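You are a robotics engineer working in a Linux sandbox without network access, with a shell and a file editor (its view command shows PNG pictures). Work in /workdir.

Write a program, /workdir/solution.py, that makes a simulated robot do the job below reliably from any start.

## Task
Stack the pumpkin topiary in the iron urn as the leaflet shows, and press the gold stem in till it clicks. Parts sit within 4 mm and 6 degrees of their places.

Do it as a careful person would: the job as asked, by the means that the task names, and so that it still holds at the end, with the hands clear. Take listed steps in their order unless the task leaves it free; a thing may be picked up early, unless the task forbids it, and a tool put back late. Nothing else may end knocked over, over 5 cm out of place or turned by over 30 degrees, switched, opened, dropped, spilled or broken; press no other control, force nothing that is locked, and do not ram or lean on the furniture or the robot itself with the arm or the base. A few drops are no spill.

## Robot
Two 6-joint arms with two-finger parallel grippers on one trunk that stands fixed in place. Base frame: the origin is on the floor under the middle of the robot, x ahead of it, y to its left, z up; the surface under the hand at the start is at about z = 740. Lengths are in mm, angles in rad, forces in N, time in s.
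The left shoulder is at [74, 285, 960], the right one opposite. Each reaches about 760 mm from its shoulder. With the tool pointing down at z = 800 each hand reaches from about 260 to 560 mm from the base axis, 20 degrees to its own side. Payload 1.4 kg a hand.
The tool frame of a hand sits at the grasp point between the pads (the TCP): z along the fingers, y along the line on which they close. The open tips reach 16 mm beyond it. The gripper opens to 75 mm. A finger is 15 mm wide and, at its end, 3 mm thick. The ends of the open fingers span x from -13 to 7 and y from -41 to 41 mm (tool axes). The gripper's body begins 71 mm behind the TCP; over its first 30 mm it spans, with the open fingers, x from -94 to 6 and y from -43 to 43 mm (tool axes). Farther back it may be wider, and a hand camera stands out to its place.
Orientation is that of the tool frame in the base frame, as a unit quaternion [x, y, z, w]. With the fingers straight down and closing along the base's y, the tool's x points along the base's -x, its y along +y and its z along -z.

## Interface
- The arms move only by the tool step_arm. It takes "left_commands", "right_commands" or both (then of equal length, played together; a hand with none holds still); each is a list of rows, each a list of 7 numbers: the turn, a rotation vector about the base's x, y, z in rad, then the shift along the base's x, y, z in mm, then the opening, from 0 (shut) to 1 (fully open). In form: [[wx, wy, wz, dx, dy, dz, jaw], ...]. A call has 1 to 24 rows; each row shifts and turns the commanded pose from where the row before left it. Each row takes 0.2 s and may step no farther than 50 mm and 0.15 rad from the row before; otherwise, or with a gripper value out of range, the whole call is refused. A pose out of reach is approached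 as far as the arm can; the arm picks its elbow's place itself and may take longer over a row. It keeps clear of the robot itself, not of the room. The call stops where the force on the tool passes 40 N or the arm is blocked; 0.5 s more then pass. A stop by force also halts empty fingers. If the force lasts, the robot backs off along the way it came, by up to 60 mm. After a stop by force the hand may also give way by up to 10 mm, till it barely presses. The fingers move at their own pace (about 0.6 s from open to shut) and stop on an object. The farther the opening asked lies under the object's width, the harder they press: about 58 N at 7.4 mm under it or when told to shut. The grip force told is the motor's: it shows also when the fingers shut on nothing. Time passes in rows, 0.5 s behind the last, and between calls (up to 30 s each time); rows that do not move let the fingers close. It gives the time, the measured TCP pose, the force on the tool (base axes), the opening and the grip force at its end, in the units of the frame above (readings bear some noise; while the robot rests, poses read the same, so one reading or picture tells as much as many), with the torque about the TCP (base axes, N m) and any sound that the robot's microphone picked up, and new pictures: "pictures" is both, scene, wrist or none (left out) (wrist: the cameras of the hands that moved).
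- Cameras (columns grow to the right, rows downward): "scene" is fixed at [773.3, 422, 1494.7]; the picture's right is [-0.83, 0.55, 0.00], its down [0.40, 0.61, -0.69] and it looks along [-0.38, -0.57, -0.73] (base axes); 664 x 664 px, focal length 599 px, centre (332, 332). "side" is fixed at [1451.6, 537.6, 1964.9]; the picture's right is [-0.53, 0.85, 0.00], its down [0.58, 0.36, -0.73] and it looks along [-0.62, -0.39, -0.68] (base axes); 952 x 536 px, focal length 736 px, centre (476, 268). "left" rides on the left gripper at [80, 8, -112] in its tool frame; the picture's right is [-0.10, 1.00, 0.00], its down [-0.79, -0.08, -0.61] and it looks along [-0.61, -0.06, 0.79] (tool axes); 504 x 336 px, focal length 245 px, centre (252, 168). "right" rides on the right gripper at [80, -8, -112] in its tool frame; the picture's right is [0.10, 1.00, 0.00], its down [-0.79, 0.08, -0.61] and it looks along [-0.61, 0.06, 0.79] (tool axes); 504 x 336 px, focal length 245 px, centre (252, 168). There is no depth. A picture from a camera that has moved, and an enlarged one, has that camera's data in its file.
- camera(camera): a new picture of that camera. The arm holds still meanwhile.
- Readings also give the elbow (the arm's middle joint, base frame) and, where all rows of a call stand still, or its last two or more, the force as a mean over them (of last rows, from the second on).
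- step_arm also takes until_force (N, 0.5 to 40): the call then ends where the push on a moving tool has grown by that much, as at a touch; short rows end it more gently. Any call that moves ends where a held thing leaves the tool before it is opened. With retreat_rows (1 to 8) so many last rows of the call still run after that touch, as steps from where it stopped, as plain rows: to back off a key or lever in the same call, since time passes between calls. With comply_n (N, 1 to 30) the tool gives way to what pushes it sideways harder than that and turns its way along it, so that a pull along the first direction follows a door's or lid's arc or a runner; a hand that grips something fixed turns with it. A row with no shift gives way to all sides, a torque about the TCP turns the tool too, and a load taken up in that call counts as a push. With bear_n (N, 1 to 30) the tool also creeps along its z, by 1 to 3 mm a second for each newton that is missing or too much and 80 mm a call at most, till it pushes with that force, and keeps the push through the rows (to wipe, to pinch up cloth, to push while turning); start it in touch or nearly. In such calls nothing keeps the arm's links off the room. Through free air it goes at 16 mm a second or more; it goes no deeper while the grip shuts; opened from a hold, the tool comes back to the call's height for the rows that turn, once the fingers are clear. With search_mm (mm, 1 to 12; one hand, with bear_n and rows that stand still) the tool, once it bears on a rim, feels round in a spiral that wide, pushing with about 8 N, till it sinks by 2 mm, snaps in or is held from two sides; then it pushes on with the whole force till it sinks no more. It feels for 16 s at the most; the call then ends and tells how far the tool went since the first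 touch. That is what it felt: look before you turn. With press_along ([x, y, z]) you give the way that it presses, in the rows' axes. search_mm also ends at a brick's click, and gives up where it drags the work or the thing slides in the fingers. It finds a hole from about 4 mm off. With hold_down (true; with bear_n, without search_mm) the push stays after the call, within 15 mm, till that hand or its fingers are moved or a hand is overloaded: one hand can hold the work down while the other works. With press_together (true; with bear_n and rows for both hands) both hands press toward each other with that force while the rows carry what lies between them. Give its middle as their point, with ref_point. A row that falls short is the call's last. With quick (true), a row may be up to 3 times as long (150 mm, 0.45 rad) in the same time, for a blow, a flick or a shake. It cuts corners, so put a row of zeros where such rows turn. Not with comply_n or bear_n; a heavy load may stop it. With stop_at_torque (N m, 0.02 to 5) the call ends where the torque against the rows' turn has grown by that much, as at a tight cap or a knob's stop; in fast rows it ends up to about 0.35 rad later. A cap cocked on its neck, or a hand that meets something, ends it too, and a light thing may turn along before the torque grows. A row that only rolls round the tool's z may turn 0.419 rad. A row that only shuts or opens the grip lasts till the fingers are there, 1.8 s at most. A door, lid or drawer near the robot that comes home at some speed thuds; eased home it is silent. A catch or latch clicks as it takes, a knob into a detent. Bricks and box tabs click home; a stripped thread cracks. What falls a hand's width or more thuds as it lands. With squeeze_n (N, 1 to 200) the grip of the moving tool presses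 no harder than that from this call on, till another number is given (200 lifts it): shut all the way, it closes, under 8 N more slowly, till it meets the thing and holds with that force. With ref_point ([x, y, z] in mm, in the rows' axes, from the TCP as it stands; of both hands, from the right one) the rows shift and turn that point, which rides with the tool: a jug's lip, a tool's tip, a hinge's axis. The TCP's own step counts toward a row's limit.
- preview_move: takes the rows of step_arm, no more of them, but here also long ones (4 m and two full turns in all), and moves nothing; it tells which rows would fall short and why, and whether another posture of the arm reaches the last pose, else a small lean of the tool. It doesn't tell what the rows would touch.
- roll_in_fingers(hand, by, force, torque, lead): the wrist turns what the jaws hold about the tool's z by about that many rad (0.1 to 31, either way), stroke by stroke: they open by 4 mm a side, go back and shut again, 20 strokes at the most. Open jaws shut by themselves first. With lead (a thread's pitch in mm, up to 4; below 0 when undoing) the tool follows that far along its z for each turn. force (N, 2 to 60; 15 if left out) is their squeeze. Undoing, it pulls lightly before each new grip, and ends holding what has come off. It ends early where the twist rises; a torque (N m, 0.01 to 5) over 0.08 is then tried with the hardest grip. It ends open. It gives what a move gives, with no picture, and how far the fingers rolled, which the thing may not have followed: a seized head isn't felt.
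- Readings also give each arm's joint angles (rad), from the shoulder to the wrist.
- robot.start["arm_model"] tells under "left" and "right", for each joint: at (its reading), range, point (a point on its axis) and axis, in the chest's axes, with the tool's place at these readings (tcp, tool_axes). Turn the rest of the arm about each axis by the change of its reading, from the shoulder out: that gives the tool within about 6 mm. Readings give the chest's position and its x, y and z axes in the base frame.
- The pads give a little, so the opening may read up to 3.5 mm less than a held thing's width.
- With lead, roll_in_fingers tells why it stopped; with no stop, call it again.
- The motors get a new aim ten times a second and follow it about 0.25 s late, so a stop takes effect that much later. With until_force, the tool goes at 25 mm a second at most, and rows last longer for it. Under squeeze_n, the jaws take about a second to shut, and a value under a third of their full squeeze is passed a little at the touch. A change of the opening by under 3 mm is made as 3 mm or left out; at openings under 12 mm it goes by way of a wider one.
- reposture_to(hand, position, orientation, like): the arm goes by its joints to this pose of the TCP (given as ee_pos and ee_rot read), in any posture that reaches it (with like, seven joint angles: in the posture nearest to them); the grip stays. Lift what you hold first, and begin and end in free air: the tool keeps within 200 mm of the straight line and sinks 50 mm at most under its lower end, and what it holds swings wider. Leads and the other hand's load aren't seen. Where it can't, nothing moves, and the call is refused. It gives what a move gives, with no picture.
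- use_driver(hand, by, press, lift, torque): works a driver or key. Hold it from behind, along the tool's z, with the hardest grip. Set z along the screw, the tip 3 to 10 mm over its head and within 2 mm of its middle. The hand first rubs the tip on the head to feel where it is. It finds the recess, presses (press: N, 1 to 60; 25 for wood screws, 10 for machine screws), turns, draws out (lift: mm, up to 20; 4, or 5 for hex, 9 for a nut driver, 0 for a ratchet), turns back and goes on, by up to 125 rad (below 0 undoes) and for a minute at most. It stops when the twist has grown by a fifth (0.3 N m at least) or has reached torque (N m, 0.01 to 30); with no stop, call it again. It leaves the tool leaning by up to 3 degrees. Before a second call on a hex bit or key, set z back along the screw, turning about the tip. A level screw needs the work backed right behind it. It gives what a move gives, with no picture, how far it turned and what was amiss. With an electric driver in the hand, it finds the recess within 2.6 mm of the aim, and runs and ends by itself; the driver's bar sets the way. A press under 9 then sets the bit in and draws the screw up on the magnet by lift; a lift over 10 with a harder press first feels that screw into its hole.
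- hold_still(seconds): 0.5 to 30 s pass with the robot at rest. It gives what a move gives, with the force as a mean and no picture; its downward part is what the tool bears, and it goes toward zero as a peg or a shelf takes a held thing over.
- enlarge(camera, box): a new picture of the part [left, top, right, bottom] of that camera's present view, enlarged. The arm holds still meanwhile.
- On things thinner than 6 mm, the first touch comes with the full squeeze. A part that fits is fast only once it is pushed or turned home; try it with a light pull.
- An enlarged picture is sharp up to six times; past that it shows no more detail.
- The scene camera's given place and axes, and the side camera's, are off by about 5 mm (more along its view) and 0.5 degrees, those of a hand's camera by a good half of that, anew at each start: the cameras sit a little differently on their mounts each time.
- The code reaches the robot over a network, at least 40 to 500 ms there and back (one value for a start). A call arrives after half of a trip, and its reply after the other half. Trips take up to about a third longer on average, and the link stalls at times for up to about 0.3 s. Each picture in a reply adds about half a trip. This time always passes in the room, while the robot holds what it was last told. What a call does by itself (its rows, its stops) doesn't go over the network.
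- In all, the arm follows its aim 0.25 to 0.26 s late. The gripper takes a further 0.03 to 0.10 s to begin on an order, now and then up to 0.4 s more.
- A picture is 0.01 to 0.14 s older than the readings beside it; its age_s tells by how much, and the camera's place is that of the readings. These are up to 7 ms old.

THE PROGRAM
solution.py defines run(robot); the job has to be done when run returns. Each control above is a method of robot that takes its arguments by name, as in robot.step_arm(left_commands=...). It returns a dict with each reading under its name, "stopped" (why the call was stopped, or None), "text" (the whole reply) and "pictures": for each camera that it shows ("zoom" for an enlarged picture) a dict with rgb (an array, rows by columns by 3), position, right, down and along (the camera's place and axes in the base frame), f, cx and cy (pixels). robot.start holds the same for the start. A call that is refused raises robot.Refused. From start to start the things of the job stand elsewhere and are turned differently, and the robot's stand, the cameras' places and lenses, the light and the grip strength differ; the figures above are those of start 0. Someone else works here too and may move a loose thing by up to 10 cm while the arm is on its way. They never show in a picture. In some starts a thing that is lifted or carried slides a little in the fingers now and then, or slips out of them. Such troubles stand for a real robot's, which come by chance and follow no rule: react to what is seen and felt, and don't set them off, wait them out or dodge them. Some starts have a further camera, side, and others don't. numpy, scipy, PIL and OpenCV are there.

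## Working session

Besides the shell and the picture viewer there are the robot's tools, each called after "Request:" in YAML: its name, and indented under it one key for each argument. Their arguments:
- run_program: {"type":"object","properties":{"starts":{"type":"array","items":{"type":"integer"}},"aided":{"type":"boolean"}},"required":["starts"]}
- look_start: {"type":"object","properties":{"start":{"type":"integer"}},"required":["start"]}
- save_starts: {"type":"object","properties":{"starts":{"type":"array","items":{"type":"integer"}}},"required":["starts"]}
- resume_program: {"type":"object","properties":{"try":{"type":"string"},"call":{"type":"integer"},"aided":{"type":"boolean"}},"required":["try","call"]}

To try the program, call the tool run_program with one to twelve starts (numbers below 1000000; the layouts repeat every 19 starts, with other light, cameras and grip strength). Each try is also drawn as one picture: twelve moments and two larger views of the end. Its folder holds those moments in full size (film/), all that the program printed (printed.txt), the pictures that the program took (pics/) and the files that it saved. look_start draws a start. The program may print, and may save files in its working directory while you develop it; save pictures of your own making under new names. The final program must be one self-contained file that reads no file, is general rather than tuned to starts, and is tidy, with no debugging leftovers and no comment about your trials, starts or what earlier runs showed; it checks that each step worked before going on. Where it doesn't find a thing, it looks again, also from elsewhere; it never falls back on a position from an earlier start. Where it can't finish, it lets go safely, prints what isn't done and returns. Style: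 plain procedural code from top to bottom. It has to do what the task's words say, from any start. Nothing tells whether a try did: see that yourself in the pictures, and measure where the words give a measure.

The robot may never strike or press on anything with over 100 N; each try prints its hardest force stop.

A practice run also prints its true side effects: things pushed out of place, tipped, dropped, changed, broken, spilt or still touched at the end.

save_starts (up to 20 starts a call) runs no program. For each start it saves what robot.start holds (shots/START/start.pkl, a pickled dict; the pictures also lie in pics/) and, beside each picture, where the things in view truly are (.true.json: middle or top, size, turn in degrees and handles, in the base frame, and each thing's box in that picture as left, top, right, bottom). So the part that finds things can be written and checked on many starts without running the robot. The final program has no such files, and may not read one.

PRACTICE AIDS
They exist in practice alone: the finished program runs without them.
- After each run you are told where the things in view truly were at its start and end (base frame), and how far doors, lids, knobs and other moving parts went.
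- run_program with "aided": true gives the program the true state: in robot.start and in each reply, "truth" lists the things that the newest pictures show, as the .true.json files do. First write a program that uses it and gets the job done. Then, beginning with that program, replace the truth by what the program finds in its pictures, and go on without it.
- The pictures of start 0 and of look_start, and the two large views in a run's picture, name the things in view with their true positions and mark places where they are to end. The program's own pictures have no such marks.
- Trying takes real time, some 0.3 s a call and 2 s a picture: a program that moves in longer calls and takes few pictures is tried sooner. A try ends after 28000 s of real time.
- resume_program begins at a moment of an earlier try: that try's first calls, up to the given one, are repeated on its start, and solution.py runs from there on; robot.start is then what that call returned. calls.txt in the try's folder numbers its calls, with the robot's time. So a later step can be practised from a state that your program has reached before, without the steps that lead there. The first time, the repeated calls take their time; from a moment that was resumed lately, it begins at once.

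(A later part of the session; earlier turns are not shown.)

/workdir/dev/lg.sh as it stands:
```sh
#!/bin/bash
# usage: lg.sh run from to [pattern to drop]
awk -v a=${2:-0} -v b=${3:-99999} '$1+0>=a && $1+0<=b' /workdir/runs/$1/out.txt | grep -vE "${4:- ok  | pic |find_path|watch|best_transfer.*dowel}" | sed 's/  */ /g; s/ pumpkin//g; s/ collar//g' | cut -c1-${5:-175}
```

```bash
cd /workdir && ls runs/010_start2 && dev/lg.sh 010_start2 0 135 " pic |find_path|watch|best_transfer.*dowel" 170 | awk 'NR>70' | head -170
```

```text
calls.txt
film
film.png
out.txt
pics
printed.txt
solution.py
states.pkl
 36.5 ok dowel holder sup 0.93 col 0.95 sur 3.2 sh 0.47 e[-0.3 2.3 -0.1] t0/0
 36.5 ok third dowel sup 0.69 col 0.91 sur 0.4 sh 0.62 e[-0.9 1.9 0.5] t0/0
 37.9 - reach right P[419.3 -76.7 825.9]/155/-150 2 = True miss [-0.9 -1.3 0.3 0.1 0.3 0.2] 
 40.0 - reach right P[419.3 -76.7 803.9]/155/-150 2 = True miss [-0.7 0.2 0.2 0.2 0.2 0.1] 
 40.0 ok third dowel sup 0.76 col 0.98 sur 11.8 sh 0.66 e[-0.5 1.5 0.5] t0/0
 45.2 - reach right P[419.8 -77.1 785.9]/155/-150 = True miss [ 0.9 0.2 1.1 0.2 -0.1 -0.1] 
 47.3 - set_jaw right 0 = None tcp [418.6 -77.4 784.6] F [0.1, 1.2, 0.5] open 8.8 
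 51.0 - reach right P[418.6 -77.4 824.6]/155/-150 3 = True miss [-0.4 -0.3 -0.8 0.2 -0.2 0. ] 
 51.0 < pick = True 
 51.0 > insert right third dowel 79.50
 51.0 > line_up right third dowel 79.50
 55.2 - travel right [ 0.88 0.78 1.09 0.83 -0.13 -0.3 ] = True tcp [404.2 92.9 897. ] F [-3.1, -3.4, -0.5] open 8.8 
 60.3 - reach right P[401.1 92.6 890.4]/155/-149 1.50 = True miss [-0.3 -1.3 -2.1 -0.1 0.2 0. ] 
 60.3 ok red sup 0.82 col 0.54 sur 2.1 sh 0.93 e[-2.1 1.7 -0.1] t0/0
 60.3 ok yellow sup 0.55 col 0.57 sur 0.3 sh 1.00 e[-3.1 2.1 -0. ] t0/0
 60.3 ok brown sup 0.65 col 0.39 sur 0.9 sh 1.00 e[-2.1 2.4 -0. ] t0/0
 60.3 ok urn sup 0.83 col 0.62 sur 1.8 sh 0.77 e[-1.3 2.3 -0.1] t0/0
 60.3 ok third dowel sup 0.87 col 0.67 sur 0.3 sh 0.69 e[-1.8 1.7 0.2] t0/0
 60.3 ok dowel holder sup 0.97 col 0.82 sur 2.2 sh 0.75 e[-0.2 2. -0.1] t0/0
 60.3 ok orange sup 0.81 col 0.92 sur 0.3 sh 0.69 e[-1.1 2.1 0. ] t0/0
 60.3 ok white sup 0.80 col 0.70 sur 1.1 sh 0.82 e[-0.4 2.2 -0. ] t0/0
 60.3 ok second dowel sup 0.98 col 0.88 sur 0.1 sh 0.64 e[-0.9 2. 0.6] t0/0
 60.3 ok first dowel sup 0.91 col 0.91 sur 0.3 sh 0.64 e[0.2 1.3 0.6] t0/0
 60.3 ok green sup 0.72 col 0.78 sur 1.3 sh 0.59 e[-0.4 3.4 -0. ] t0/0
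 60.3 ok stem rest sup 0.93 col 0.74 sur 1.4 sh 0.63 e[-0.4 2.3 -0.1] t0/0
 60.3 ok gold stem sup 0.83 col 0.71 sur 1.3 sh 0.62 e[ 0.7 2.2 -2. ] t108/106
 60.3 ok urn sup 0.64 col 0.51 sur 3.2 sh 1.00 e[-1.4 1.8 -0.1] t0/0
 60.3 ok third dowel sup 0.98 col 0.74 sur 0.2 sh 0.50 e[-1.5 1.6 -0.1] t0/0
 60.3 ok urn sup 0.67 col 0.78 sur 3.2 sh 0.90 e[-1.3 2.2 -0. ] t0/0
 60.3 ok third dowel sup 0.82 col 0.93 sur 2.5 sh 0.41 e[-0.9 1.8 -0.2] t0/0
 62.2 - reach right P[401.6 92.9 890.8]/155/-148 1.50 = True miss [ 1.4 -0.5 -0.1 -0.2 0. 0.2] 
 62.2 ok red sup 0.82 col 0.56 sur 2.1 sh 0.93 e[-2. 1.7 -0.1] t0/0
 62.2 ok yellow sup 0.55 col 0.55 sur 0.8 sh 1.00 e[-3.2 2.5 -0. ] t0/0
 62.2 ok brown sup 0.62 col 0.36 sur 1.1 sh 1.00 e[-2.1 2.7 -0. ] t0/0
 62.2 ok urn sup 0.87 col 0.62 sur 0.9 sh 0.78 e[-1.1 2.2 -0. ] t0/0
 62.2 ok third dowel sup 0.82 col 0.77 sur 0.1 sh 0.72 e[-1.3 1.4 0.3] t0/0
 62.2 ok dowel holder sup 0.99 col 0.84 sur 0.3 sh 0.74 e[-0.5 2.1 -0.1] t0/0
 62.2 ok orange sup 0.80 col 0.90 sur 0.3 sh 0.74 e[-0.8 2.1 0. ] t0/0
 62.2 ok white sup 0.80 col 0.69 sur 0.6 sh 0.76 e[-0.1 2.1 -0. ] t0/0
 62.2 ok second dowel sup 0.98 col 0.90 sur 0.1 sh 0.64 e[-0.7 2.3 0.6] t0/0
 62.2 ok first dowel sup 0.92 col 0.90 sur 0.2 sh 0.66 e[0.3 1.6 0.6] t0/0
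 62.2 ok green sup 0.73 col 0.75 sur 0.6 sh 0.60 e[ 0.1 3.4 -0. ] t0/0
 62.2 ok stem rest sup 0.93 col 0.76 sur 0.5 sh 0.62 e[ 0.1 2.3 -0.1] t0/0
 62.2 ok gold stem sup 0.80 col 0.70 sur 1.7 sh 0.65 e[ 1.2 2.1 -2. ] t108/106
 62.2 ok urn sup 0.64 col 0.50 sur 1.4 sh 0.99 e[-1.1 2.1 -0. ] t0/0
 62.2 ok third dowel sup 0.96 col 0.73 sur 0.2 sh 0.50 e[-1.3 1.3 0.4] t0/0
 62.2 ok urn sup 0.67 col 0.81 sur 1.5 sh 0.89 e[-1.1 2.2 -0. ] t0/0
 62.2 ok third dowel sup 0.82 col 0.91 sur 1.9 sh 0.41 e[-0.9 1.2 0.3] t0/0
 64.1 - reach right P[401.6 92.7 882. ]/155/-147 0.70 = True miss [ 0.1 -0.4 0.3 0.1 -0.1 -0.1] 
 64.1 ok red sup 0.81 col 0.54 sur 5.5 sh 0.86 e[-1.7 1.8 -0.1] t0/0
 64.1 ok yellow sup 0.57 col 0.57 sur 0.8 sh 1.00 e[-3. 2.6 0. ] t0/0
 64.1 ok brown sup 0.62 col 0.38 sur 1.1 sh 1.00 e[-1.9 2.8 0. ] t0/0
 64.1 ok urn sup 0.87 col 0.61 sur 5.1 sh 0.78 e[-1. 2.3 -0. ] t0/0
 64.1 ok third dowel sup 0.82 col 0.68 sur 0.7 sh 0.70 e[-0.6 1.6 -0.3] t0/0
 64.1 ok dowel holder sup 0.99 col 0.85 sur 0.3 sh 0.74 e[-0.3 2.3 -0.1] t0/0
 64.1 ok orange sup 0.78 col 0.92 sur 0.2 sh 0.72 e[-0.5 2.2 0. ] t0/0
 64.1 ok white sup 0.79 col 0.72 sur 0.8 sh 0.78 e[ 0.2 2.1 -0. ] t0/0
 64.1 ok second dowel sup 0.97 col 0.90 sur 0.1 sh 0.63 e[-0.5 2.5 0.6] t0/0
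 64.1 ok first dowel sup 0.91 col 0.92 sur 0.0 sh 0.63 e[0.5 1.7 0.6] t0/0
 64.1 ok green sup 0.73 col 0.79 sur 0.5 sh 0.57 e[ 0.4 3.5 -0. ] t0/0
 64.1 ok stem rest sup 0.94 col 0.75 sur 0.5 sh 0.61 e[ 0.4 2.3 -0.1] t0/0
 64.1 ok gold stem sup 0.84 col 0.72 sur 1.5 sh 0.63 e[ 1.4 2. -2. ] t108/106
 64.1 ok urn sup 0.63 col 0.53 sur 0.7 sh 0.97 e[-0.9 2.2 -0. ] t0/0
 64.1 ok third dowel sup 0.88 col 0.68 sur 1.0 sh 0.51 e[-0.7 1.6 -0.5] t0/0
 64.1 ok urn sup 0.66 col 0.85 sur 1.2 sh 0.85 e[-0.9 2.2 -0. ] t0/0
 64.1 ok third dowel sup 0.81 col 0.92 sur 2.8 sh 0.41 e[-0.7 1.9 -0.3] t0/0
 64.1 < line_up = P[405.2 95. 819.6]/0/86 [2.1s]
 70.2 - reach right P[402.1 92.6 880.8]/155/-145 0.45 = True miss [-0.5 0. -0.1 0.1 -0.1 -0.1] 
 70.2 > lower right third dowel P[405.2 95. 819.6]/0/86 18.30
 71.2 step [-0.6 0. -2. 0.1 -0.1 -0.1] tcp [402.5 92.2 877.9] F [-2.3, -0.9, 0.1] open 8.8
 72.2 step [-0.5 0.4 -2. 0.1 -0.2 0.1] tcp [402.8 93.3 877. ] F [1.6, 2.5, 0.7] open 8.8
 73.2 step [-0.8 -0.7 -2. -0.4 0.1 0. ] tcp [402.3 92.7 874.7] F [1.2, 0.2, 1.8] open 8.8
 74.1 step [-0.2 -0.1 -2. -0.2 0.1 0.1] tcp [401.5 92.4 874.2] F [-1.4, -1.1, -0.1] open 8.8
 75.1 step [ 0.3 0.2 -5. -0.1 0. -0. ] tcp [402. 92.3 872.3] F [-1.1, 0.5, 0.8] open 8.8
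 76.1 step [ 0. 0.2 -5. -0.1 0. -0. ] tcp [402. 92.6 865.3] F [-1.3, 0.4, 0.4] open 8.8
 77.1 step [ 0. 0. -5. 0.1 0. 0.1] tcp [401.1 93.4 858.6] F [-1.8, -3.2, 1.2] open 8.8
 78.1 step [ 0.6 -0.5 -5. 0. -0. -0. ] tcp [402.5 92.3 858.6] F [0.6, 0.6, 4.8] open 8.8
 79.0 step [-0.3 0.2 -5. -0. 0.1 0.1] tcp [402.5 92.4 858.5] F [-0.4, 0.5, 6.6] open 8.8
 79.0 < lower = [ -1.13 -0.38 -10.69 -0.01 0. 0.01] tcp [402.5 92.4 858.5] F [-0.4, 0.5, 6.6] open 8.8 off [ 0.5 -0.1 -0.5 0.1 -0. -0.1] 
 81.6 - set_jaw right 27.80 = None tcp [402.6 92.2 858.8] F [-1.0, -0.7, 0.9] open 27.9 
 84.4 - reach right P[394.2 86.4 904.5]/155/-145 3 = True miss [-0.8 -0.2 -2.6 -0.4 0. 0.1] 
 84.4 < insert = True [2.2s]
 84.4 ok urn sup 0.60 col 0.51 sur 1.4 sh 0.52 e[-0.9 2.2 -0. ] t0/0
 84.4 ok orange sup 0.69 col 0.83 sur 6.2 sh 0.37 e[-0.5 2.2 -0. ] t0/0
 84.4 ok white sup 0.70 col 0.80 sur 4.9 sh 0.79 e[ 0.2 2. -0.1] t0/0
 84.4 ok green sup 0.83 col 0.79 sur 0.6 sh 0.28 e[0.4 3.4 0. ] t0/0
 84.4 ok stem rest sup 0.86 col 0.94 sur 2.2 sh 0.62 e[ 0.4 2.2 -0.1] t0/0
 84.4 ok third dowel sup 0.87 col 0.87 sur 5.2 sh 0.61 e[-0.9 1.2 -0.3] t1/0
 84.4 ok urn sup 0.78 col 0.45 sur 6.7 sh 0.47 e[-0.9 2.2 0. ] t0/0
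 84.4 ok third dowel sup 0.87 col 0.88 sur 22.6 sh 0.65 e[-1.1 1.4 0.1] t0/0
 88.7 - travel right [ 0.57 -0.68 2.47 0.44 0.32 0.65] = True tcp [ 276.1 -128.3 998.6] F [-0.4, 0.8, 0.6] open 27.9 
 88.7 - sits_well third dowel 79.50 = True P[ 0.4 -0.2 79.5]/0/-61 
 88.7 < add_part = True [3.8s]
 88.7 > add_part red 98
 88.7 - best_transfer red (arr(6, 4, 4), [0. 0. 0. 0. 0. 0.]) 28.49 = (0.03, left, P[-4.3 0. 21.1]/152/180, None) 
 88.7 > pick left red P[-4.3 0. 21.1]/152/180
 90.6 - set_jaw left 54.00 = None tcp [300.8 294.6 960.3] F [0.5, 0.4, 0.9] open 54.1 
 94.2 - travel left [-0.14 0.34 2.23 0.07 0.09 0.14] = True tcp [422.7 260.6 804.5] F [0.0, 0.4, 0.6] open 54.1 
 94.2 ok brown sup 0.70 col 0.72 sur 1.1 sh 0.70 e[-1.7 2.5 0. ] t0/0
 94.2 ok red sup 0.71 col 0.63 sur 1.3 sh 0.92 e[-1.7 1.6 -0.1] t0/0
 95.3 - reach left P[421.1 261.4 801. ]/152/-177 2 = True miss [ 0.2 0.4 1.7 0.2 -0.2 -0.2] 
 96.7 - reach left P[421.1 261.4 779. ]/152/-177 2 = True miss [-0.7 0.5 -0.6 -0.3 0.2 -0.3] 
 96.7 ok brown sup 0.63 col 0.81 sur 2.2 sh 0.31 e[-2.1 2.3 0. ] t0/0
 96.7 ok red sup 0.66 col 0.67 sur 0.7 sh 1.00 e[-1.8 1.5 -0.1] t0/0
 99.9 - reach left P[420.9 261.2 761. ]/152/-177 = True miss [ 0.2 -0.1 -0.5 -0.1 -0.1 -0. ] 
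 101.8 - set_jaw left 0 = None tcp [422. 260.8 761.6] F [-0.9, -0.4, 2.0] open 34.0 
 105.6 - reach left P[422. 260.8 801.6]/152/-177 3 = True miss [-0.5 -0. -1.1 -0. 0.1 -0.1] 
 105.6 < pick = True 
 105.6 > insert left red 98
 105.6 > line_up left red 98
 110.3 - travel left [-0.54 0.26 1.87 0.52 -0.03 -0.09] = True tcp [405.2 96.8 907.4] F [0.2, 0.1, 0.5] open 34.0 
 111.3 - reach left P[402.1 97.1 902.3]/152/146 1.50 = True miss [-0.2 0.3 -0.2 0.1 0.2 -0.1] 
 111.3 ok urn sup 0.83 col 0.65 sur 0.2 sh 0.31 e[-1. 2. 0.] t0/0
 111.3 ok dowel holder sup 0.96 col 0.87 sur 0.4 sh 0.48 e[-0.2 1.9 -0.2] t0/0
 111.3 ok orange sup 0.72 col 0.63 sur 0.7 sh 0.30 e[-0.7 2. -0. ] t0/0
 111.3 ok white sup 0.77 col 0.56 sur 1.3 sh 0.93 e[ 0. 1.9 -0.1] t0/0
 111.3 ok second dowel sup 0.91 col 0.96 sur 0.1 sh 0.46 e[-0.4 2.1 0.6] t0/0
 111.3 ok stem rest sup 0.93 col 0.86 sur 1.3 sh 0.72 e[ 0.3 2.2 -0.1] t0/0
 111.3 ok green sup 0.80 col 0.97 sur 0.0 sh 0.36 e[0.3 3.4 0. ] t0/0
 111.3 ok red sup 0.52 col 0.66 sur 0.5 sh 0.93 e[-1.9 1.6 -0.5] t0/1
 111.3 ok urn sup 0.63 col 0.39 sur 7.2 sh 0.54 e[-1.2 2. 0. ] t0/0
 111.3 ok brown sup 0.69 col 0.74 sur 2.3 sh 0.66 e[-2.1 2.3 0. ] t0/0
 111.3 ok red sup 0.55 col 0.62 sur 3.2 sh 0.88 e[-1.5 1.5 -0.6] t0/1
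 111.3 ok third dowel sup 0.81 col 0.73 sur 1.2 sh 0.62 e[-1.1 1.1 0.1] t0/0
 111.3 ok urn sup 0.75 col 0.58 sur 1.0 sh 0.52 e[-1.1 1.9 0. ] t0/0
 111.3 ok red sup 0.72 col 0.64 sur 0.9 sh 0.67 e[-1.8 1.3 -0.6] t0/1
 114.7 - reach left P[401.3 97.3 902. ]/153/145 1.50 = True miss [-0.1 -0. 1.2 -0.2 -0. 0.1] 
 114.7 ok urn sup 0.82 col 0.64 sur 0.6 sh 0.30 e[-1.1 1.9 0. ] t0/0
 114.7 ok dowel holder sup 0.99 col 0.91 sur 0.9 sh 0.46 e[-0.2 1.6 -0.2] t0/0
 114.7 ok orange sup 0.84 col 0.85 sur 2.4 sh 0.33 e[-0.8 1.8 -0. ] t0/0
 114.7 ok white sup 0.75 col 0.56 sur 1.1 sh 0.93 e[ 0. 1.8 -0.1] t0/0
 114.7 ok second dowel sup 0.91 col 0.97 sur 0.1 sh 0.41 e[-0.4 1.9 0.5] t0/0
 114.7 ok stem rest sup 0.94 col 0.86 sur 0.7 sh 0.72 e[ 0.3 2. -0.1] t0/0
 114.7 ok green sup 0.81 col 0.89 sur 0.1 sh 0.41 e[0.2 3.2 0. ] t0/0
 114.7 ok red sup 0.53 col 0.65 sur 0.0 sh 0.93 e[-1.4 2.2 0.4] t0/1
 114.7 ok urn sup 0.63 col 0.43 sur 3.7 sh 0.52 e[-1.1 2. 0. ] t0/0
 114.7 ok brown sup 0.63 col 0.75 sur 1.8 sh 0.53 e[-2.1 2.2 0. ] t0/0
 114.7 ok red sup 0.49 col 0.59 sur 2.2 sh 0.86 e[-1.1 2.1 0.1] t0/1
 114.7 ok third dowel sup 0.77 col 0.74 sur 0.7 sh 0.57 e[-1.2 1. 0. ] t0/0
 114.7 ok urn sup 0.74 col 0.64 sur 1.1 sh 0.53 e[-1.1 2. 0. ] t0/0
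 114.7 ok red sup 0.72 col 0.64 sur 1.6 sh 0.66 e[-1.3 1.8 0.1] t0/1
 119.6 - reach left P[401.3 97.3 893.1]/153/145 0.70 = True miss [ 0. 0. -0.5 0. -0. 0.1] 
 119.6 ok urn sup 0.76 col 0.68 sur 7.2 sh 0.31 e[-1. 2. 0.] t0/0
 119.6 ok dowel holder sup 0.99 col 0.91 sur 1.6 sh 0.46 e[-0.2 1.6 -0.2] t0/0
 119.6 ok orange sup 0.88 col 0.86 sur 0.6 sh 0.36 e[-0.8 1.7 -0. ] t0/0
 119.6 ok white sup 0.78 col 0.52 sur 1.2 sh 0.86 e[ 0.1 1.7 -0.1] t0/0
 119.6 ok second dowel sup 0.93 col 0.96 sur 0.3 sh 0.57 e[-0.4 1.8 0.5] t0/0
 119.6 ok stem rest sup 0.95 col 0.88 sur 0.9 sh 0.72 e[ 0.3 1.9 -0.1] t0/0
 119.6 ok green sup 0.77 col 0.94 sur 0.2 sh 0.37 e[0.3 3.1 0. ] t0/0
 119.6 ok red sup 0.55 col 0.64 sur 0.3 sh 0.93 e[-0.8 2.4 0.3] t0/0
 119.6 ok urn sup 0.61 col 0.39 sur 4.0 sh 0.53 e[-1.1 1.9 0. ] t0/0
 119.6 ok brown sup 0.52 col 0.69 sur 2.1 sh 0.43 e[-2.1 2.1 0. ] t0/0
 119.6 ok red sup 0.49 col 0.61 sur 1.4 sh 0.86 e[-0.6 2.4 0.1] t0/0
 119.6 ok third dowel sup 0.71 col 0.60 sur 0.6 sh 0.47 e[-1.2 0.9 0. ] t0/0
 119.6 ok urn sup 0.74 col 0.61 sur 1.5 sh 0.55 e[-1.1 1.9 -0. ] t0/0
 119.6 ok red sup 0.72 col 0.62 sur 5.7 sh 0.67 e[-0.9 1.9 0.1] t0/0
 119.6 < line_up = P[404.8 94.8 838.1]/0/-34 [2.0s]
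 125.3 - reach left P[401.3 97.2 891.5]/153/145 0.45 = True miss [ 0.6 -0.7 1.1 -0. -0.3 -0.1] 
 125.3 > lower left red P[404.8 94.8 838.1]/0/-34 28.39
 126.3 step [ 0.5 -0.7 -2.1 -0. -0.3 -0.1] tcp [402.8 97.2 890.6] F [-2.1, 0.4, 0.5] open 34.0
 127.3 step [-1.6 0. -2.1 0.1 0.1 -0.2] tcp [401.1 97.3 887.9] F [-2.4, 1.2, -0.9] open 34.0
 128.3 step [ 0.1 0. -2.1 -0.1 0.2 0. ] tcp [401.9 96.4 887.9] F [0.2, -1.0, 0.5] open 34.0
 129.3 step [-0.7 0.9 -2.1 0.1 0.4 0.1] tcp [401.2 97.5 885.6] F [0.4, -0.5, 0.4] open 34.0
 130.2 step [ 0. -0.2 -2.1 0.2 0. 0. ] tcp [399.6 97.7 882. ] F [1.6, -0.6, -0.9] open 34.0
 131.2 step [ 0.9 -0.3 -5.1 -0.2 -0.3 0. ] tcp [402.9 96.3 879.2] F [0.7, -0.3, 0.1] open 34.0
 132.2 step [-1.1 0.6 -5.1 0.1 0.1 -0. ] tcp [400.8 97.7 873.8] F [-0.1, -0.3, 0.7] open 34.0
 133.2 step [ 0.2 -0.3 -5.1 0.1 0. 0.1] tcp [400.6 98. 868.7] F [-0.7, 0.2, 0.2] open 34.0
 134.2 step [ 0.3 -0.5 -5.1 -0.1 0. 0. ] tcp [401.1 97. 864.9] F [1.6, -0.1, 1.3] open 34.0
```

View /workdir/start0/pics/000_scene.png

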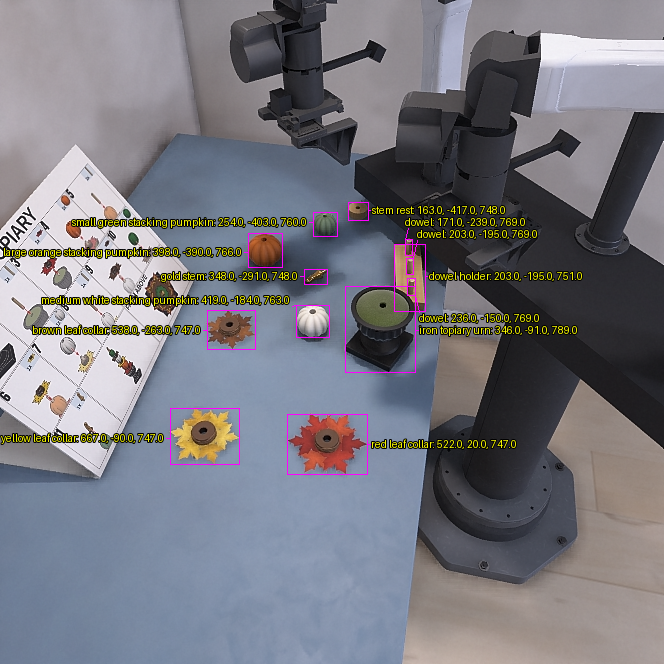

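```bash
cd /workdir && grep -E "< lower|sits_well|> add_part" runs/010_start2/out.txt | sed 's/  */ /g' | cut -c1-200; grep -E "< lower|sits_well|> add_part" runs/010_start7/out.txt | sed 's/  */ /g' | cut -c1-200 | head -32; cat runs/010_start2/printed.txt | tail -30
```

```text
 28.4 > add_part third dowel 79.50
 79.0 < lower = [ -1.13 -0.38 -10.69 -0.01 0. 0.01] tcp [402.5 92.4 858.5] F [-0.4, 0.5, 6.6] open 8.8 off [ 0.5 -0.1 -0.5 0.1 -0. -0.1] 
 88.7 - sits_well third dowel 79.50 = True P[ 0.4 -0.2 79.5]/0/-61 
 88.7 > add_part red collar 98
 136.3 < lower = [-3.59 1. -9.66 0.01 0.02 0. ] tcp [402.9 97.2 859.3] F [0.0, 0.8, 1.9] open 34.0 off [ 1.7 -0.1 -0.3 -0.1 -0.3 0. ] 
 145.9 - sits_well red collar 98 = True P[-0.6 0.6 97.6]/0/179 
 145.9 > add_part orange pumpkin 112
 194.8 < lower = [ -2.2 -1.15 -10.17 -0.01 0.01 0. ] tcp [405.5 93.9 884.5] F [0.8, 0.7, 0.8] open 63.2 off [ 1.2 0.7 -0.8 0.2 -0.2 -0.1] 
 204.5 - sits_well orange pumpkin 112 = True P[ -1.9 -0.4 111.3]/0/-109 
 204.5 > add_part second dowel 145.50
 256.0 < lower = [-0.51 -1.6 -7.37 -0.01 0. -0. ] tcp [400.7 93.1 923.8] F [-1.5, -0.9, 3.7] open 8.8 off [-0.8 1.1 -0.7 0.1 -0.2 0.1] 
 265.9 - sits_well second dowel 145.50 = True P[ -1.9 -0.8 145.5]/0/-58 
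 265.9 > add_part yellow collar 164
 318.9 < lower = [-1.89 -0.91 -8.88 0. 0.01 -0.01] tcp [402.2 91.9 924.5] F [-0.5, -1.4, 4.8] open 33.3 off [ 0.8 -0.8 -1. -0.2 -0.3 -0. ] 
 331.7 - sits_well yellow collar 164 = True P[ -1.8 -1.5 163.2]/0/-120 
 331.7 > add_part white pumpkin 178
 444.3 < lower = [ 1.5 -3.1 -9.8 -0.01 0.01 0. ] tcp [395.7 94.5 945.7] F [3.4, 2.7, 2.5] open 53.4 off [-0.7 1.6 -0.5 0.5 -0.2 0.1] 
 453.5 - sits_well white pumpkin 178 = True P[ -0.9 -2. 177.3]/0/-143 
 453.5 > add_part first dowel 205.50
 511.4 < lower = [ -7.72 2.06 -10.77 0.02 0.04 -0.01] tcp [397.2 97.8 987. ] F [-0.5, 0.0, 4.0] open 8.8 off [ 3.1 -1.8 -0.8 -0.7 -1.3 0.1] 
 520.6 - sits_well first dowel 205.50 = True P[ -2.3 -1.6 205.2]/1/-62 
 520.6 > add_part brown collar 224
 575.2 < lower = [-3.36 0.86 -8.44 0.02 0.03 0. ] tcp [398.9 95.8 984.9] F [0.6, -0.2, 4.1] open 33.3 off [ 3.7 -1.7 -0.3 -0.7 -1.4 0. ] 
 585.0 - sits_well brown collar 224 = False P[ -1.7 -2.3 223. ]/1/180 
 629.9 < lower = [-4.2 2.19 -9.86 0.02 0.03 -0. ] tcp [396.4 96.5 984.5] F [-1.4, 0.2, 3.0] open 33.7 off [ 2.6 -1. -0.8 -0.7 -1.3 0.1] 
 641.1 - sits_well brown collar 224 = True P[ -1.9 -1.9 223.2]/1/180 
 641.1 > add_part green pumpkin 238
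 688.3 < lower = [ 0.35 -1.14 -7.05 -0.01 0.01 0. ] tcp [ 396.2 93.2 1002.8] F [1.0, 1.1, 1.2] open 44.2 off [ 0.2 1.4 0. 0.6 -0.4 0.1] 
 696.7 - sits_well green pumpkin 238 = False P[ -1.4 -2.6 237.2]/1/-107 
 736.0 < lower = [-3.25 1.97 -7.91 0.01 0.03 -0. ] tcp [ 397.7 95.1 1003.1] F [0.3, -0.5, 2.9] open 44.5 off [ 2.2 -1.5 -0.5 -0.6 -1.4 -0.1] 
 745.8 - sits_well green pumpkin 238 = False P[ -2.5 -2.2 237.3]/0/-108 
 784.1 < lower = [-3.17 2.45 -7.57 0.01 0.01 -0.01] tcp [ 399.2 94.5 1002.6] F [0.1, -0.1, 3.4] open 44.2 off [ 2.7 -1.8 -0.5 -0.7 -1.4 -0.1] 
 794.7 - sits_well green pumpkin 238 = True P[ -1.6 -1.9 237. ]/0/-109 
 794.7 > add_part gold stem 278
 847.1 < lower = [-0.67 -0.47 -8.42 -0.03 0.01 0. ] tcp [ 380.5 88.2 1042.7] F [0.2, -0.8, 1.9] open 10.5 off [ 0.8 0.5 12.6 0.4 -0.1 -0.1] 
 871.5 < lower = [ 0.25 -1.09 -8.31 -0.02 0.01 -0. ] tcp [ 378.8 88.8 1042.4] F [0.1, 0.2, 1.5] open 10.5 off [-0.2 0.1 12.7 0.3 -0. -0.1] 
 891.4 < lower = [ 0.95 -1.63 -8.07 -0.03 0.01 -0. ] tcp [ 378. 91.8 1042.9] F [-0.2, -2.7, 0.2] open 10.5 off [-0.5 0.7 13. 0.3 -0.2 0.1] 
 914.0 < lower = [-0.37 -1.27 -7.05 -0.02 0.01 -0. ] tcp [ 378.6 94.1 1043.3] F [0.1, 1.6, 1.5] open 10.5 off [ 0.2 1. 13.6 0.4 -0.1 0.1] 
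 33.0 > add_part first dowel 79.50
 105.9 < lower = [-0.97 -0.47 -9.67 -0.01 0.01 0. ] tcp [464.6 87.1 859.8] F [-0.7, -0.4, 2.3] open 8.8 off [ 0.2 0.2 -0.1 0.1 0. 0. ] 
 116.4 - sits_well first dowel 79.50 = True P[-0. -0.5 79.6]/0/-45 
 116.4 > add_part red collar 98
 162.1 < lower = [-2.04 1.5 -7.77 0. 0.01 0. ] tcp [466.2 90.8 858.6] F [-1.0, -0.6, 5.3] open 33.5 off [ 1.1 -1.1 -1.3 -0.1 -0.4 -0.1] 
 172.7 - sits_well red collar 98 = True P[-0.6 0.4 97.3]/0/-178 
 172.7 > add_part orange pumpkin 112
 240.3 < lower = [-0.41 -1.27 -7.53 -0. 0.01 -0.01] tcp [466.4 88.3 900.3] F [-0.9, -0.1, -0.4] open 63.0 off [-0.2 0.1 15.4 -0. 0.2 0.1] 
 262.3 < lower = [-1.78 -2.91 -7.19 -0.01 0.01 -0. ] tcp [468. 90.7 883.8] F [1.0, 1.2, 2.4] open 63.0 off [ 1.8 2.6 -0.9 0.8 -0.6 0.2] 
 272.2 - sits_well orange pumpkin 112 = True P[ -1.4 -1.4 111.5]/0/-109 
 272.2 > add_part second dowel 145.50
 340.4 < lower = [ 0.05 -0.61 -10.67 -0.01 0.02 -0. ] tcp [468.6 91.3 924.3] F [-2.4, -2.1, 0.3] open 8.8 off [ 0.9 0.2 -0.7 0.5 -0.5 -0. ] 
 351.9 - sits_well second dowel 145.50 = True P[ -1.2 -2.7 145.1]/0/-44 
 351.9 > add_part yellow collar 164
 405.4 < lower = [-0.92 -1.19 -8.24 0. 0.01 -0. ] tcp [466.9 92.3 924.5] F [-1.7, 1.8, 1.3] open 33.5 off [ 0.5 -0.1 -1.1 -0.2 -0.3 0.2] 
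 418.5 - sits_well yellow collar 164 = False P[ -0.5 -3.1 163. ]/0/-120 
 500.8 < lower = [-1.42 -1.05 -9.98 -0.01 0.01 -0. ] tcp [466.9 90.5 925. ] F [-0.2, 0.3, 2.9] open 33.2 off [ 1.4 1.4 -1.8 0.6 -0.7 0.1] 
 511.5 - sits_well yellow collar 164 = False P[ -0.9 -3.1 163. ]/0/-120 
 560.2 < lower = [-1.46 1.72 -7.61 0. 0.01 0.01] tcp [467.2 96.2 924.9] F [0.7, 0.1, 3.7] open 33.8 off [ 1. -0.1 -1. -0.2 -0.3 0.1] 
 570.1 - sits_well yellow collar 164 = True P[ -2.1 -0.9 163.1]/0/-121 
 570.1 > add_part white pumpkin 178
 622.0 < lower = [-1.26 1.06 -8.06 0.01 0.01 -0. ] tcp [467.9 94. 946. ] F [1.0, -0.1, 3.2] open 53.5 off [-0.4 -0.4 -1.1 -0.2 -0.1 -0.2] 
 633.6 - sits_well white pumpkin 178 = True P[ -2.9 -0.5 177.7]/1/-108 
 633.6 > add_part third dowel 205.50
 715.3 < lower = [-3.18 0.96 -8.42 0.01 0.02 -0. ] tcp [469.9 93.8 986.5] F [1.0, 0.2, 2.2] open 8.8 off [ 2.9 -1.5 0. -0.3 -0.7 -0.1] 
 725.5 - sits_well third dowel 205.50 = True P[ -2.5 -1.2 205.8]/0/-21 
 725.5 > add_part brown collar 224
 777.4 < lower = [-1.5 -0.1 -7.66 0. 0.02 -0. ] tcp [468.5 94.2 984.7] F [-0.5, 1.6, 1.9] open 33.5 off [ 1.2 0. -0.9 -0.3 -0.9 0.1] 
 790.4 - sits_well brown collar 224 = False P[ -2.5 -1.7 223. ]/1/-120 
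 836.2 < lower = [ -0.57 2.13 -10.66 0.02 0.03 0.01] tcp [469.3 93.2 984.9] F [-3.3, 1.2, 1.0] open 33.8 off [ 1.1 -1.9 -1.5 -0.5 -1.1 -0.1] 
 847.3 - sits_well brown collar 224 = False P[ -3.7 -0.6 222.5]/0/-118 
 894.6 < lower = [ -2.41 2.37 -11.52 0.02 0.03 0. ] tcp [471.6 93.3 984.5] F [-2.2, 0.4, 1.9] open 33.8 off [ 1.9 -1.2 -1.5 -0.6 -1.1 -0.1] 
Not done: gold stem
```

```bash
cd /workdir && grep -E "(ok |NO ) *(urn|gold stem)" runs/010_start2/out.txt | sed 's/  */ /g' | awk '{k=int($1/25) $3; if(k!=l[$3]){print} l[$3]=k}' | cut -c1-100; tail -1 runs/010_start2/out.txt;  tail -1 runs/010_start7/out.txt
```

```text
 0.0 ok urn sup 0.69 col 0.80 sur 1.2 sh 1.00 e[-0.6 1.1 -0.1] t0/0
 0.0 ok gold stem sup 0.77 col 0.74 sur 3.5 sh 1.00 e[ 0.8 2.2 -1.5] t108/106
 25.0 NO urn sup 0.71 col 0.21 sur 4.6 sh 0.90 e[-1.2 2.7 -0.1] t0/0
 25.0 ok gold stem sup 0.76 col 0.69 sur 2.2 sh 1.00 e[ 0.6 2.4 -1.7] t108/106
 60.3 ok urn sup 0.83 col 0.62 sur 1.8 sh 0.77 e[-1.3 2.3 -0.1] t0/0
 60.3 ok gold stem sup 0.83 col 0.71 sur 1.3 sh 0.62 e[ 0.7 2.2 -2. ] t108/106
 84.4 ok urn sup 0.60 col 0.51 sur 1.4 sh 0.52 e[-0.9 2.2 -0. ] t0/0
 111.3 ok urn sup 0.83 col 0.65 sur 0.2 sh 0.31 e[-1. 2. 0.] t0/0
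 141.8 ok urn sup 0.63 col 0.48 sur 10.4 sh 0.43 e[-1.1 1.8 -0. ] t0/0
 172.0 NO urn sup 0.68 col 0.09 sur 2.0 sh 0.20 e[-1.2 2.1 -0. ] t0/0
 172.0 ok gold stem sup 0.64 col 0.77 sur 3.7 sh 0.87 e[ 0.7 1.7 -1.6] t108/106
 179.9 NO urn sup 0.56 col 0.10 sur 11.5 sh 0.18 e[-1.3 2.2 -0. ] t0/0
 179.9 ok gold stem sup 0.70 col 0.80 sur 2.6 sh 0.86 e[ 0.4 1.8 -1.4] t107/106
 200.4 ok gold stem sup 0.66 col 0.79 sur 10.9 sh 0.86 e[ 0.4 1.9 -1.3] t107/106
 212.8 ok urn sup 0.58 col 1.00 sur 3.9 sh 0.32 e[-1.4 2.3 -0. ] t0/0
 233.6 ok gold stem sup 0.58 col 0.68 sur 5.3 sh 0.89 e[ 0.3 1.8 -1.2] t107/106
 233.6 NO urn sup 0.69 col 0.21 sur 0.4 sh 0.37 e[-1.7 2.4 -0. ] t0/0
 261.1 ok gold stem sup 0.88 col 0.82 sur 1.3 sh 0.30 e[ 1.5 2.3 -1.1] t107/106
 358.6 ok gold stem sup 0.74 col 0.80 sur 4.9 sh 1.00 e[ 1.7 2.4 -1. ] t107/106
 422.7 ok gold stem sup 0.69 col 0.80 sur 3.3 sh 0.84 e[ 1.9 2.4 -1. ] t107/106
 425.4 ok gold stem sup 0.68 col 0.76 sur 2.5 sh 0.82 e[ 3.8 3. -1. ] t107/106
 466.1 ok gold stem sup 0.72 col 0.76 sur 1.9 sh 1.00 e[ 7.3 4.2 -1. ] t107/106
 516.7 ok gold stem sup 0.71 col 0.83 sur 4.7 sh 1.00 e[ 8.1 4.3 -1.1] t107/106
 767.1 ok gold stem sup 0.74 col 0.77 sur 2.1 sh 1.00 e[ 7.9 4.2 -1. ] t107/106
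 802.6 ok gold stem sup 0.80 col 0.77 sur 13.8 sh 1.00 e[ 7.8 4.1 -1. ] t107/106
 827.5 ok gold stem sup 0.71 col 0.70 sur 12.0 sh 0.82 e[-5.8 5.3 1.2] t9/10
 851.0 ok gold stem sup 0.84 col 0.65 sur 0.2 sh 0.79 e[-4.7 4.9 3. ] t0/2
 875.3 ok gold stem sup 0.84 col 0.69 sur 0.7 sh 0.71 e[-4.2 3.1 2.6] t0/2
 904.2 ok gold stem sup 0.87 col 0.59 sur 0.8 sh 0.73 e[-5. 2.8 2.7] t0/2
 917.9  errors {'left joints': array([ 2.3, -0.5,  0.5,  0.2, -0.3,  2.1]), 'left sag': array([0. , 0.5, 0.1, 0.8, 0.4, 0. ]), 'right joints': array([ 2.1, -1. ,  0.7,  0.5,  0.4, -0.8]), 'right sag': array([ 0. ,  0.7, -0.1,  1.4,  0.9,  0. ])} cpu 60.808558033
1276.2  errors {'left joints': array([ 0.6,  0.3,  0.6, -1.5, -0.8, -2. ]), 'left sag': array([0. , 0.3, 0.3, 0.9, 0.9, 0. ]), 'right joints': array([-0.4, -0.2,  0.6, -0.9,  3.3, -4.5]), 'right sag': array([ 0. ,  0.6, -0.1,  1.3, -0.1,  0. ])} cpu 78.83269819
```

```bash
cd /workdir && dev/lg.sh 010_start2 420 470 "find_path|watch|best_transfer.*dowel|step|reach" 120 | head -120
```

```text
 420.9 - travel right [0.83 0.71 0.92 0.98 0.08 0.12] = True tcp [406.8 90.2 974.3] F [0.5, 0.6, -1.1] open 53.4 
 422.7 pic 366 right [97, 18, 408, 225]
 422.7 ok yellow sup 0.63 col 0.80 sur 9.3 sh 0.81 e[-4.2 1.4 -0.8] t0/0
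 422.7 ok white sup 0.75 col 0.42 sur 0.1 sh 0.94 e[-4.4 1.7 -0.4] t0/0
 422.7 ok second dowel sup 0.64 col 0.83 sur 2.7 sh 0.41 e[-3.9 0.6 -0. ] t0/0
 422.7 pic 367 left [179, 38, 330, 139]
 422.7 ok yellow sup 0.56 col 0.69 sur 2.7 sh 0.95 e[-4. 1.4 -0.9] t0/0
 422.7 ok dowel holder sup 1.00 col 1.00 sur 0.6 sh 0.26 e[-0.8 0. -0.3] t0/0
 422.7 ok orange sup 0.56 col 0.79 sur 0.5 sh 0.24 e[-4.1 0.6 -0.4] t0/0
 422.7 ok green sup 0.75 col 0.66 sur 0.8 sh 0.27 e[-0.4 5.3 0.1] t0/0
 422.7 ok first dowel sup 0.91 col 0.94 sur 0.2 sh 0.63 e[0.2 0.6 0.5] t0/0
 422.7 ok stem rest sup 0.91 col 0.92 sur 1.3 sh 0.66 e[ 0.5 3.2 -0.1] t0/0
 422.7 ok gold stem sup 0.69 col 0.80 sur 3.3 sh 0.84 e[ 1.9 2.4 -1. ] t107/106
 422.7 ok white sup 0.49 col 0.58 sur 1.4 sh 0.69 e[-4.3 1.9 -0.6] t0/0
 422.7 ok second dowel sup 0.86 col 0.82 sur 1.0 sh 0.36 e[-3.7 1. -0.1] t0/0
 422.7 pic 368 scene [248, 185, 358, 296]
 422.7 ok red sup 0.60 col 0.64 sur 29.4 sh 0.25 e[-5.5 0.4 -0.2] t0/0
 422.7 ok yellow sup 0.75 col 0.79 sur 16.5 sh 0.70 e[-6. 1.9 -0.7] t0/0
 422.7 ok orange sup 0.57 col 0.70 sur 8.8 sh 0.41 e[-6.5 0.7 -0.4] t0/0
 422.7 ok white sup 0.78 col 0.73 sur 0.4 sh 0.34 e[-6.8 2.3 -0.4] t0/0
 422.7 ok second dowel sup 0.77 col 0.87 sur 0.8 sh 0.17 e[-6.1 1.3 -0.1] t0/0
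 425.4 pic 371 right [98, 20, 407, 225]
 425.4 NO yellow sup 0.58 col 0.81 sur 36.1 sh 0.77 e[-6.5 1.9 -0.7] t0/0
 425.4 ok white sup 0.71 col 0.37 sur 0.0 sh 0.94 e[-4.5 0.1 -0.8] t0/1
 425.4 ok second dowel sup 0.59 col 0.83 sur 12.7 sh 0.40 e[-5.9 0.9 -0.1] t0/0
 425.4 pic 372 left [180, 37, 331, 138]
 425.4 ok yellow sup 0.59 col 0.69 sur 0.7 sh 0.95 e[-6.5 1.9 -0.7] t0/0
 425.4 ok dowel holder sup 0.98 col 0.99 sur 1.1 sh 0.26 e[-0.8 0.5 -0.3] t0/0
 425.4 ok orange sup 0.57 col 0.86 sur 0.5 sh 0.24 e[-6.5 0.8 -0.4] t0/0
 425.4 ok green sup 0.71 col 0.69 sur 0.5 sh 0.36 e[0. 7.9 0.1] t0/0
 425.4 ok first dowel sup 0.89 col 0.93 sur 0.1 sh 0.56 e[0.9 1.1 0.5] t0/0
 425.4 ok stem rest sup 0.91 col 0.91 sur 0.2 sh 0.66 e[ 1.6 4.4 -0.1] t0/0
 425.4 ok gold stem sup 0.68 col 0.76 sur 2.5 sh 0.82 e[ 3.8 3. -1. ] t107/106
 425.4 ok white sup 0.43 col 0.67 sur 4.4 sh 0.70 e[-5.3 -0. -0.5] t0/1
 425.4 ok second dowel sup 0.87 col 0.82 sur 0.3 sh 0.36 e[-5.9 1. -0.1] t0/0
 425.4 pic 373 scene [247, 185, 357, 295]
 425.4 ok red sup 0.71 col 0.63 sur 24.0 sh 0.23 e[-8.4 0.6 -0.2] t0/0
 425.4 ok yellow sup 0.77 col 0.78 sur 5.1 sh 0.71 e[-8.8 2.1 -0.7] t0/0
 425.4 ok orange sup 0.60 col 0.69 sur 6.8 sh 0.38 e[-9.1 0.8 -0.4] t0/0
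 425.4 ok white sup 0.79 col 0.72 sur 15.3 sh 0.34 e[-8.8 0.9 -0.2] t0/1
 425.4 ok second dowel sup 0.79 col 0.97 sur 1.0 sh 0.22 e[-8.8 1.4 -0.1] t0/0
 431.5 pic 380 right [107, 31, 399, 226]
 431.5 ok yellow sup 0.62 col 0.81 sur 2.9 sh 0.74 e[-9.4 2.1 -0.7] t0/0
 431.5 ok white sup 0.72 col 0.37 sur 1.8 sh 0.95 e[-9.6 1.4 -0.3] t1/1
 431.5 ok second dowel sup 0.57 col 0.76 sur 0.9 sh 0.18 e[-9. 1.4 -0.1] t0/0
 431.5 pic 381 left [184, 37, 324, 131]
 431.5 ok yellow sup 0.57 col 0.71 sur 0.5 sh 0.95 e[-9.4 2.1 -0.7] t0/0
 431.5 ok dowel holder sup 0.97 col 0.97 sur 1.8 sh 0.26 e[-0.7 0.9 -0.3] t0/0
 431.5 ok orange sup 0.59 col 0.87 sur 0.6 sh 0.26 e[-9.3 0.9 -0.4] t0/0
 431.5 ok green sup 0.71 col 0.68 sur 0.8 sh 0.35 e[ 0.5 11. 0.1] t0/0
 431.5 ok first dowel sup 0.83 col 0.94 sur 0.1 sh 0.27 e[1.7 1.4 0.5] t0/0
 431.5 ok stem rest sup 0.90 col 0.93 sur 0.1 sh 0.65 e[ 2.9 5.8 -0.1] t0/0
 431.5 ok gold stem sup 0.68 col 0.80 sur 1.7 sh 0.80 e[ 6. 3.8 -1. ] t107/106
 431.5 ok white sup 0.46 col 0.56 sur 3.7 sh 0.69 e[-9.3 1.7 -0.5] t0/1
 431.5 ok second dowel sup 0.80 col 0.72 sur 0.6 sh 0.36 e[-8.8 1.4 -0.1] t0/0
 431.5 pic 382 scene [248, 188, 359, 298]
 431.5 ok red sup 0.77 col 0.66 sur 18.4 sh 0.29 e[-10.8 0.7 -0.2] t0/0
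 431.5 ok yellow sup 0.77 col 0.80 sur 2.9 sh 0.66 e[-10.9 2.1 -0.7] t0/0
 431.5 ok orange sup 0.61 col 0.71 sur 5.5 sh 0.43 e[-11.1 0.9 -0.4] t0/0
 431.5 ok white sup 0.77 col 0.69 sur 0.9 sh 0.35 e[-11. 1.6 -0.6] t0/1
 431.5 < line_up = P[397.4 95.4 918.1]/0/4 [2.3s]
 437.3 > lower right white P[397.4 95.4 918.1]/0/4 14.34
 444.3 < lower = [ 1.5 -3.1 -9.8 -0.01 0.01 0. ] tcp [395.7 94.5 945.7] F [3.4, 2.7, 2.5] open 53.4 off [-0.7 1.6 -0.5 0
 446.9 - set_jaw right 74.00 = None tcp [395.9 94.8 945.7] F [1.3, 0.8, 1.5] open 74.5 
 449.3 < insert = True [2.4s]
 449.3 pic 399 left [203, 55, 298, 118]
 449.3 ok yellow sup 0.65 col 0.75 sur 8.1 sh 0.49 e[-11.1 2.1 -0.7] t0/0
 449.3 ok stem rest sup 0.88 col 0.98 sur 2.5 sh 0.65 e[ 3.7 6.6 -0.1] t0/0
 449.3 ok white sup 0.58 col 0.74 sur 0.7 sh 1.00 e[-11.3 3.6 -0.1] t0/0
 449.3 pic 400 right [165, 30, 344, 149]
 449.3 ok yellow sup 0.67 col 0.77 sur 9.5 sh 0.31 e[-11. 2.1 -0.7] t0/0
 449.3 ok white sup 0.66 col 0.74 sur 16.7 sh 1.00 e[-10.5 2.2 -0.6] t0/0
 453.5 - travel right [ 0.65 -0.94 2.66 0.19 0.23 0.44] = True tcp [ 261.6 -124.4 1021.2] F [-0.9, 0.2, -0.6] open 74.5 
 453.5 - sits_well white 178 = True P[ -0.9 -2. 177.3]/0/-143 
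 453.5 < add_part = True [6.7s]
 453.5 > add_part first dowel 205.50
 453.5 > pick left first dowel P[ 3.1 2.2 39.6]/150/36
 457.4 - set_jaw left 27.80 = None tcp [ 274.2 264.6 1030.3] F [-0.8, -0.1, 0.4] open 27.2 
 466.1 - travel left [-0.94 1.16 0.68 0.75 -0.06 -0.12] = True tcp [ 409.9 -180.1 827. ] F [0.1, 0.6, 0.8] open 27.2 
 466.1 pic 405 left [0, 0, 504, 336]
 466.1 ok green sup 0.71 col 0.55 sur 0.5 sh 0.83 e[ 0.7 12.8 0.1] t0/0
 466.1 ok stem rest sup 0.92 col 0.87 sur 3.4 sh 1.00 e[ 3.7 6.7 -0.1] t0/0
 466.1 ok gold stem sup 0.72 col 0.76 sur 1.9 sh 1.00 e[ 7.3 4.2 -1. ] t107/106
 466.1 ok dowel holder sup 0.96 col 0.99 sur 5.8 sh 0.35 e[-0.7 1.6 -0.3] t0/0
 466.1 ok first dowel sup 0.89 col 0.98 sur 0.6 sh 0.64 e[2. 2.1 0.5] t0/0
```

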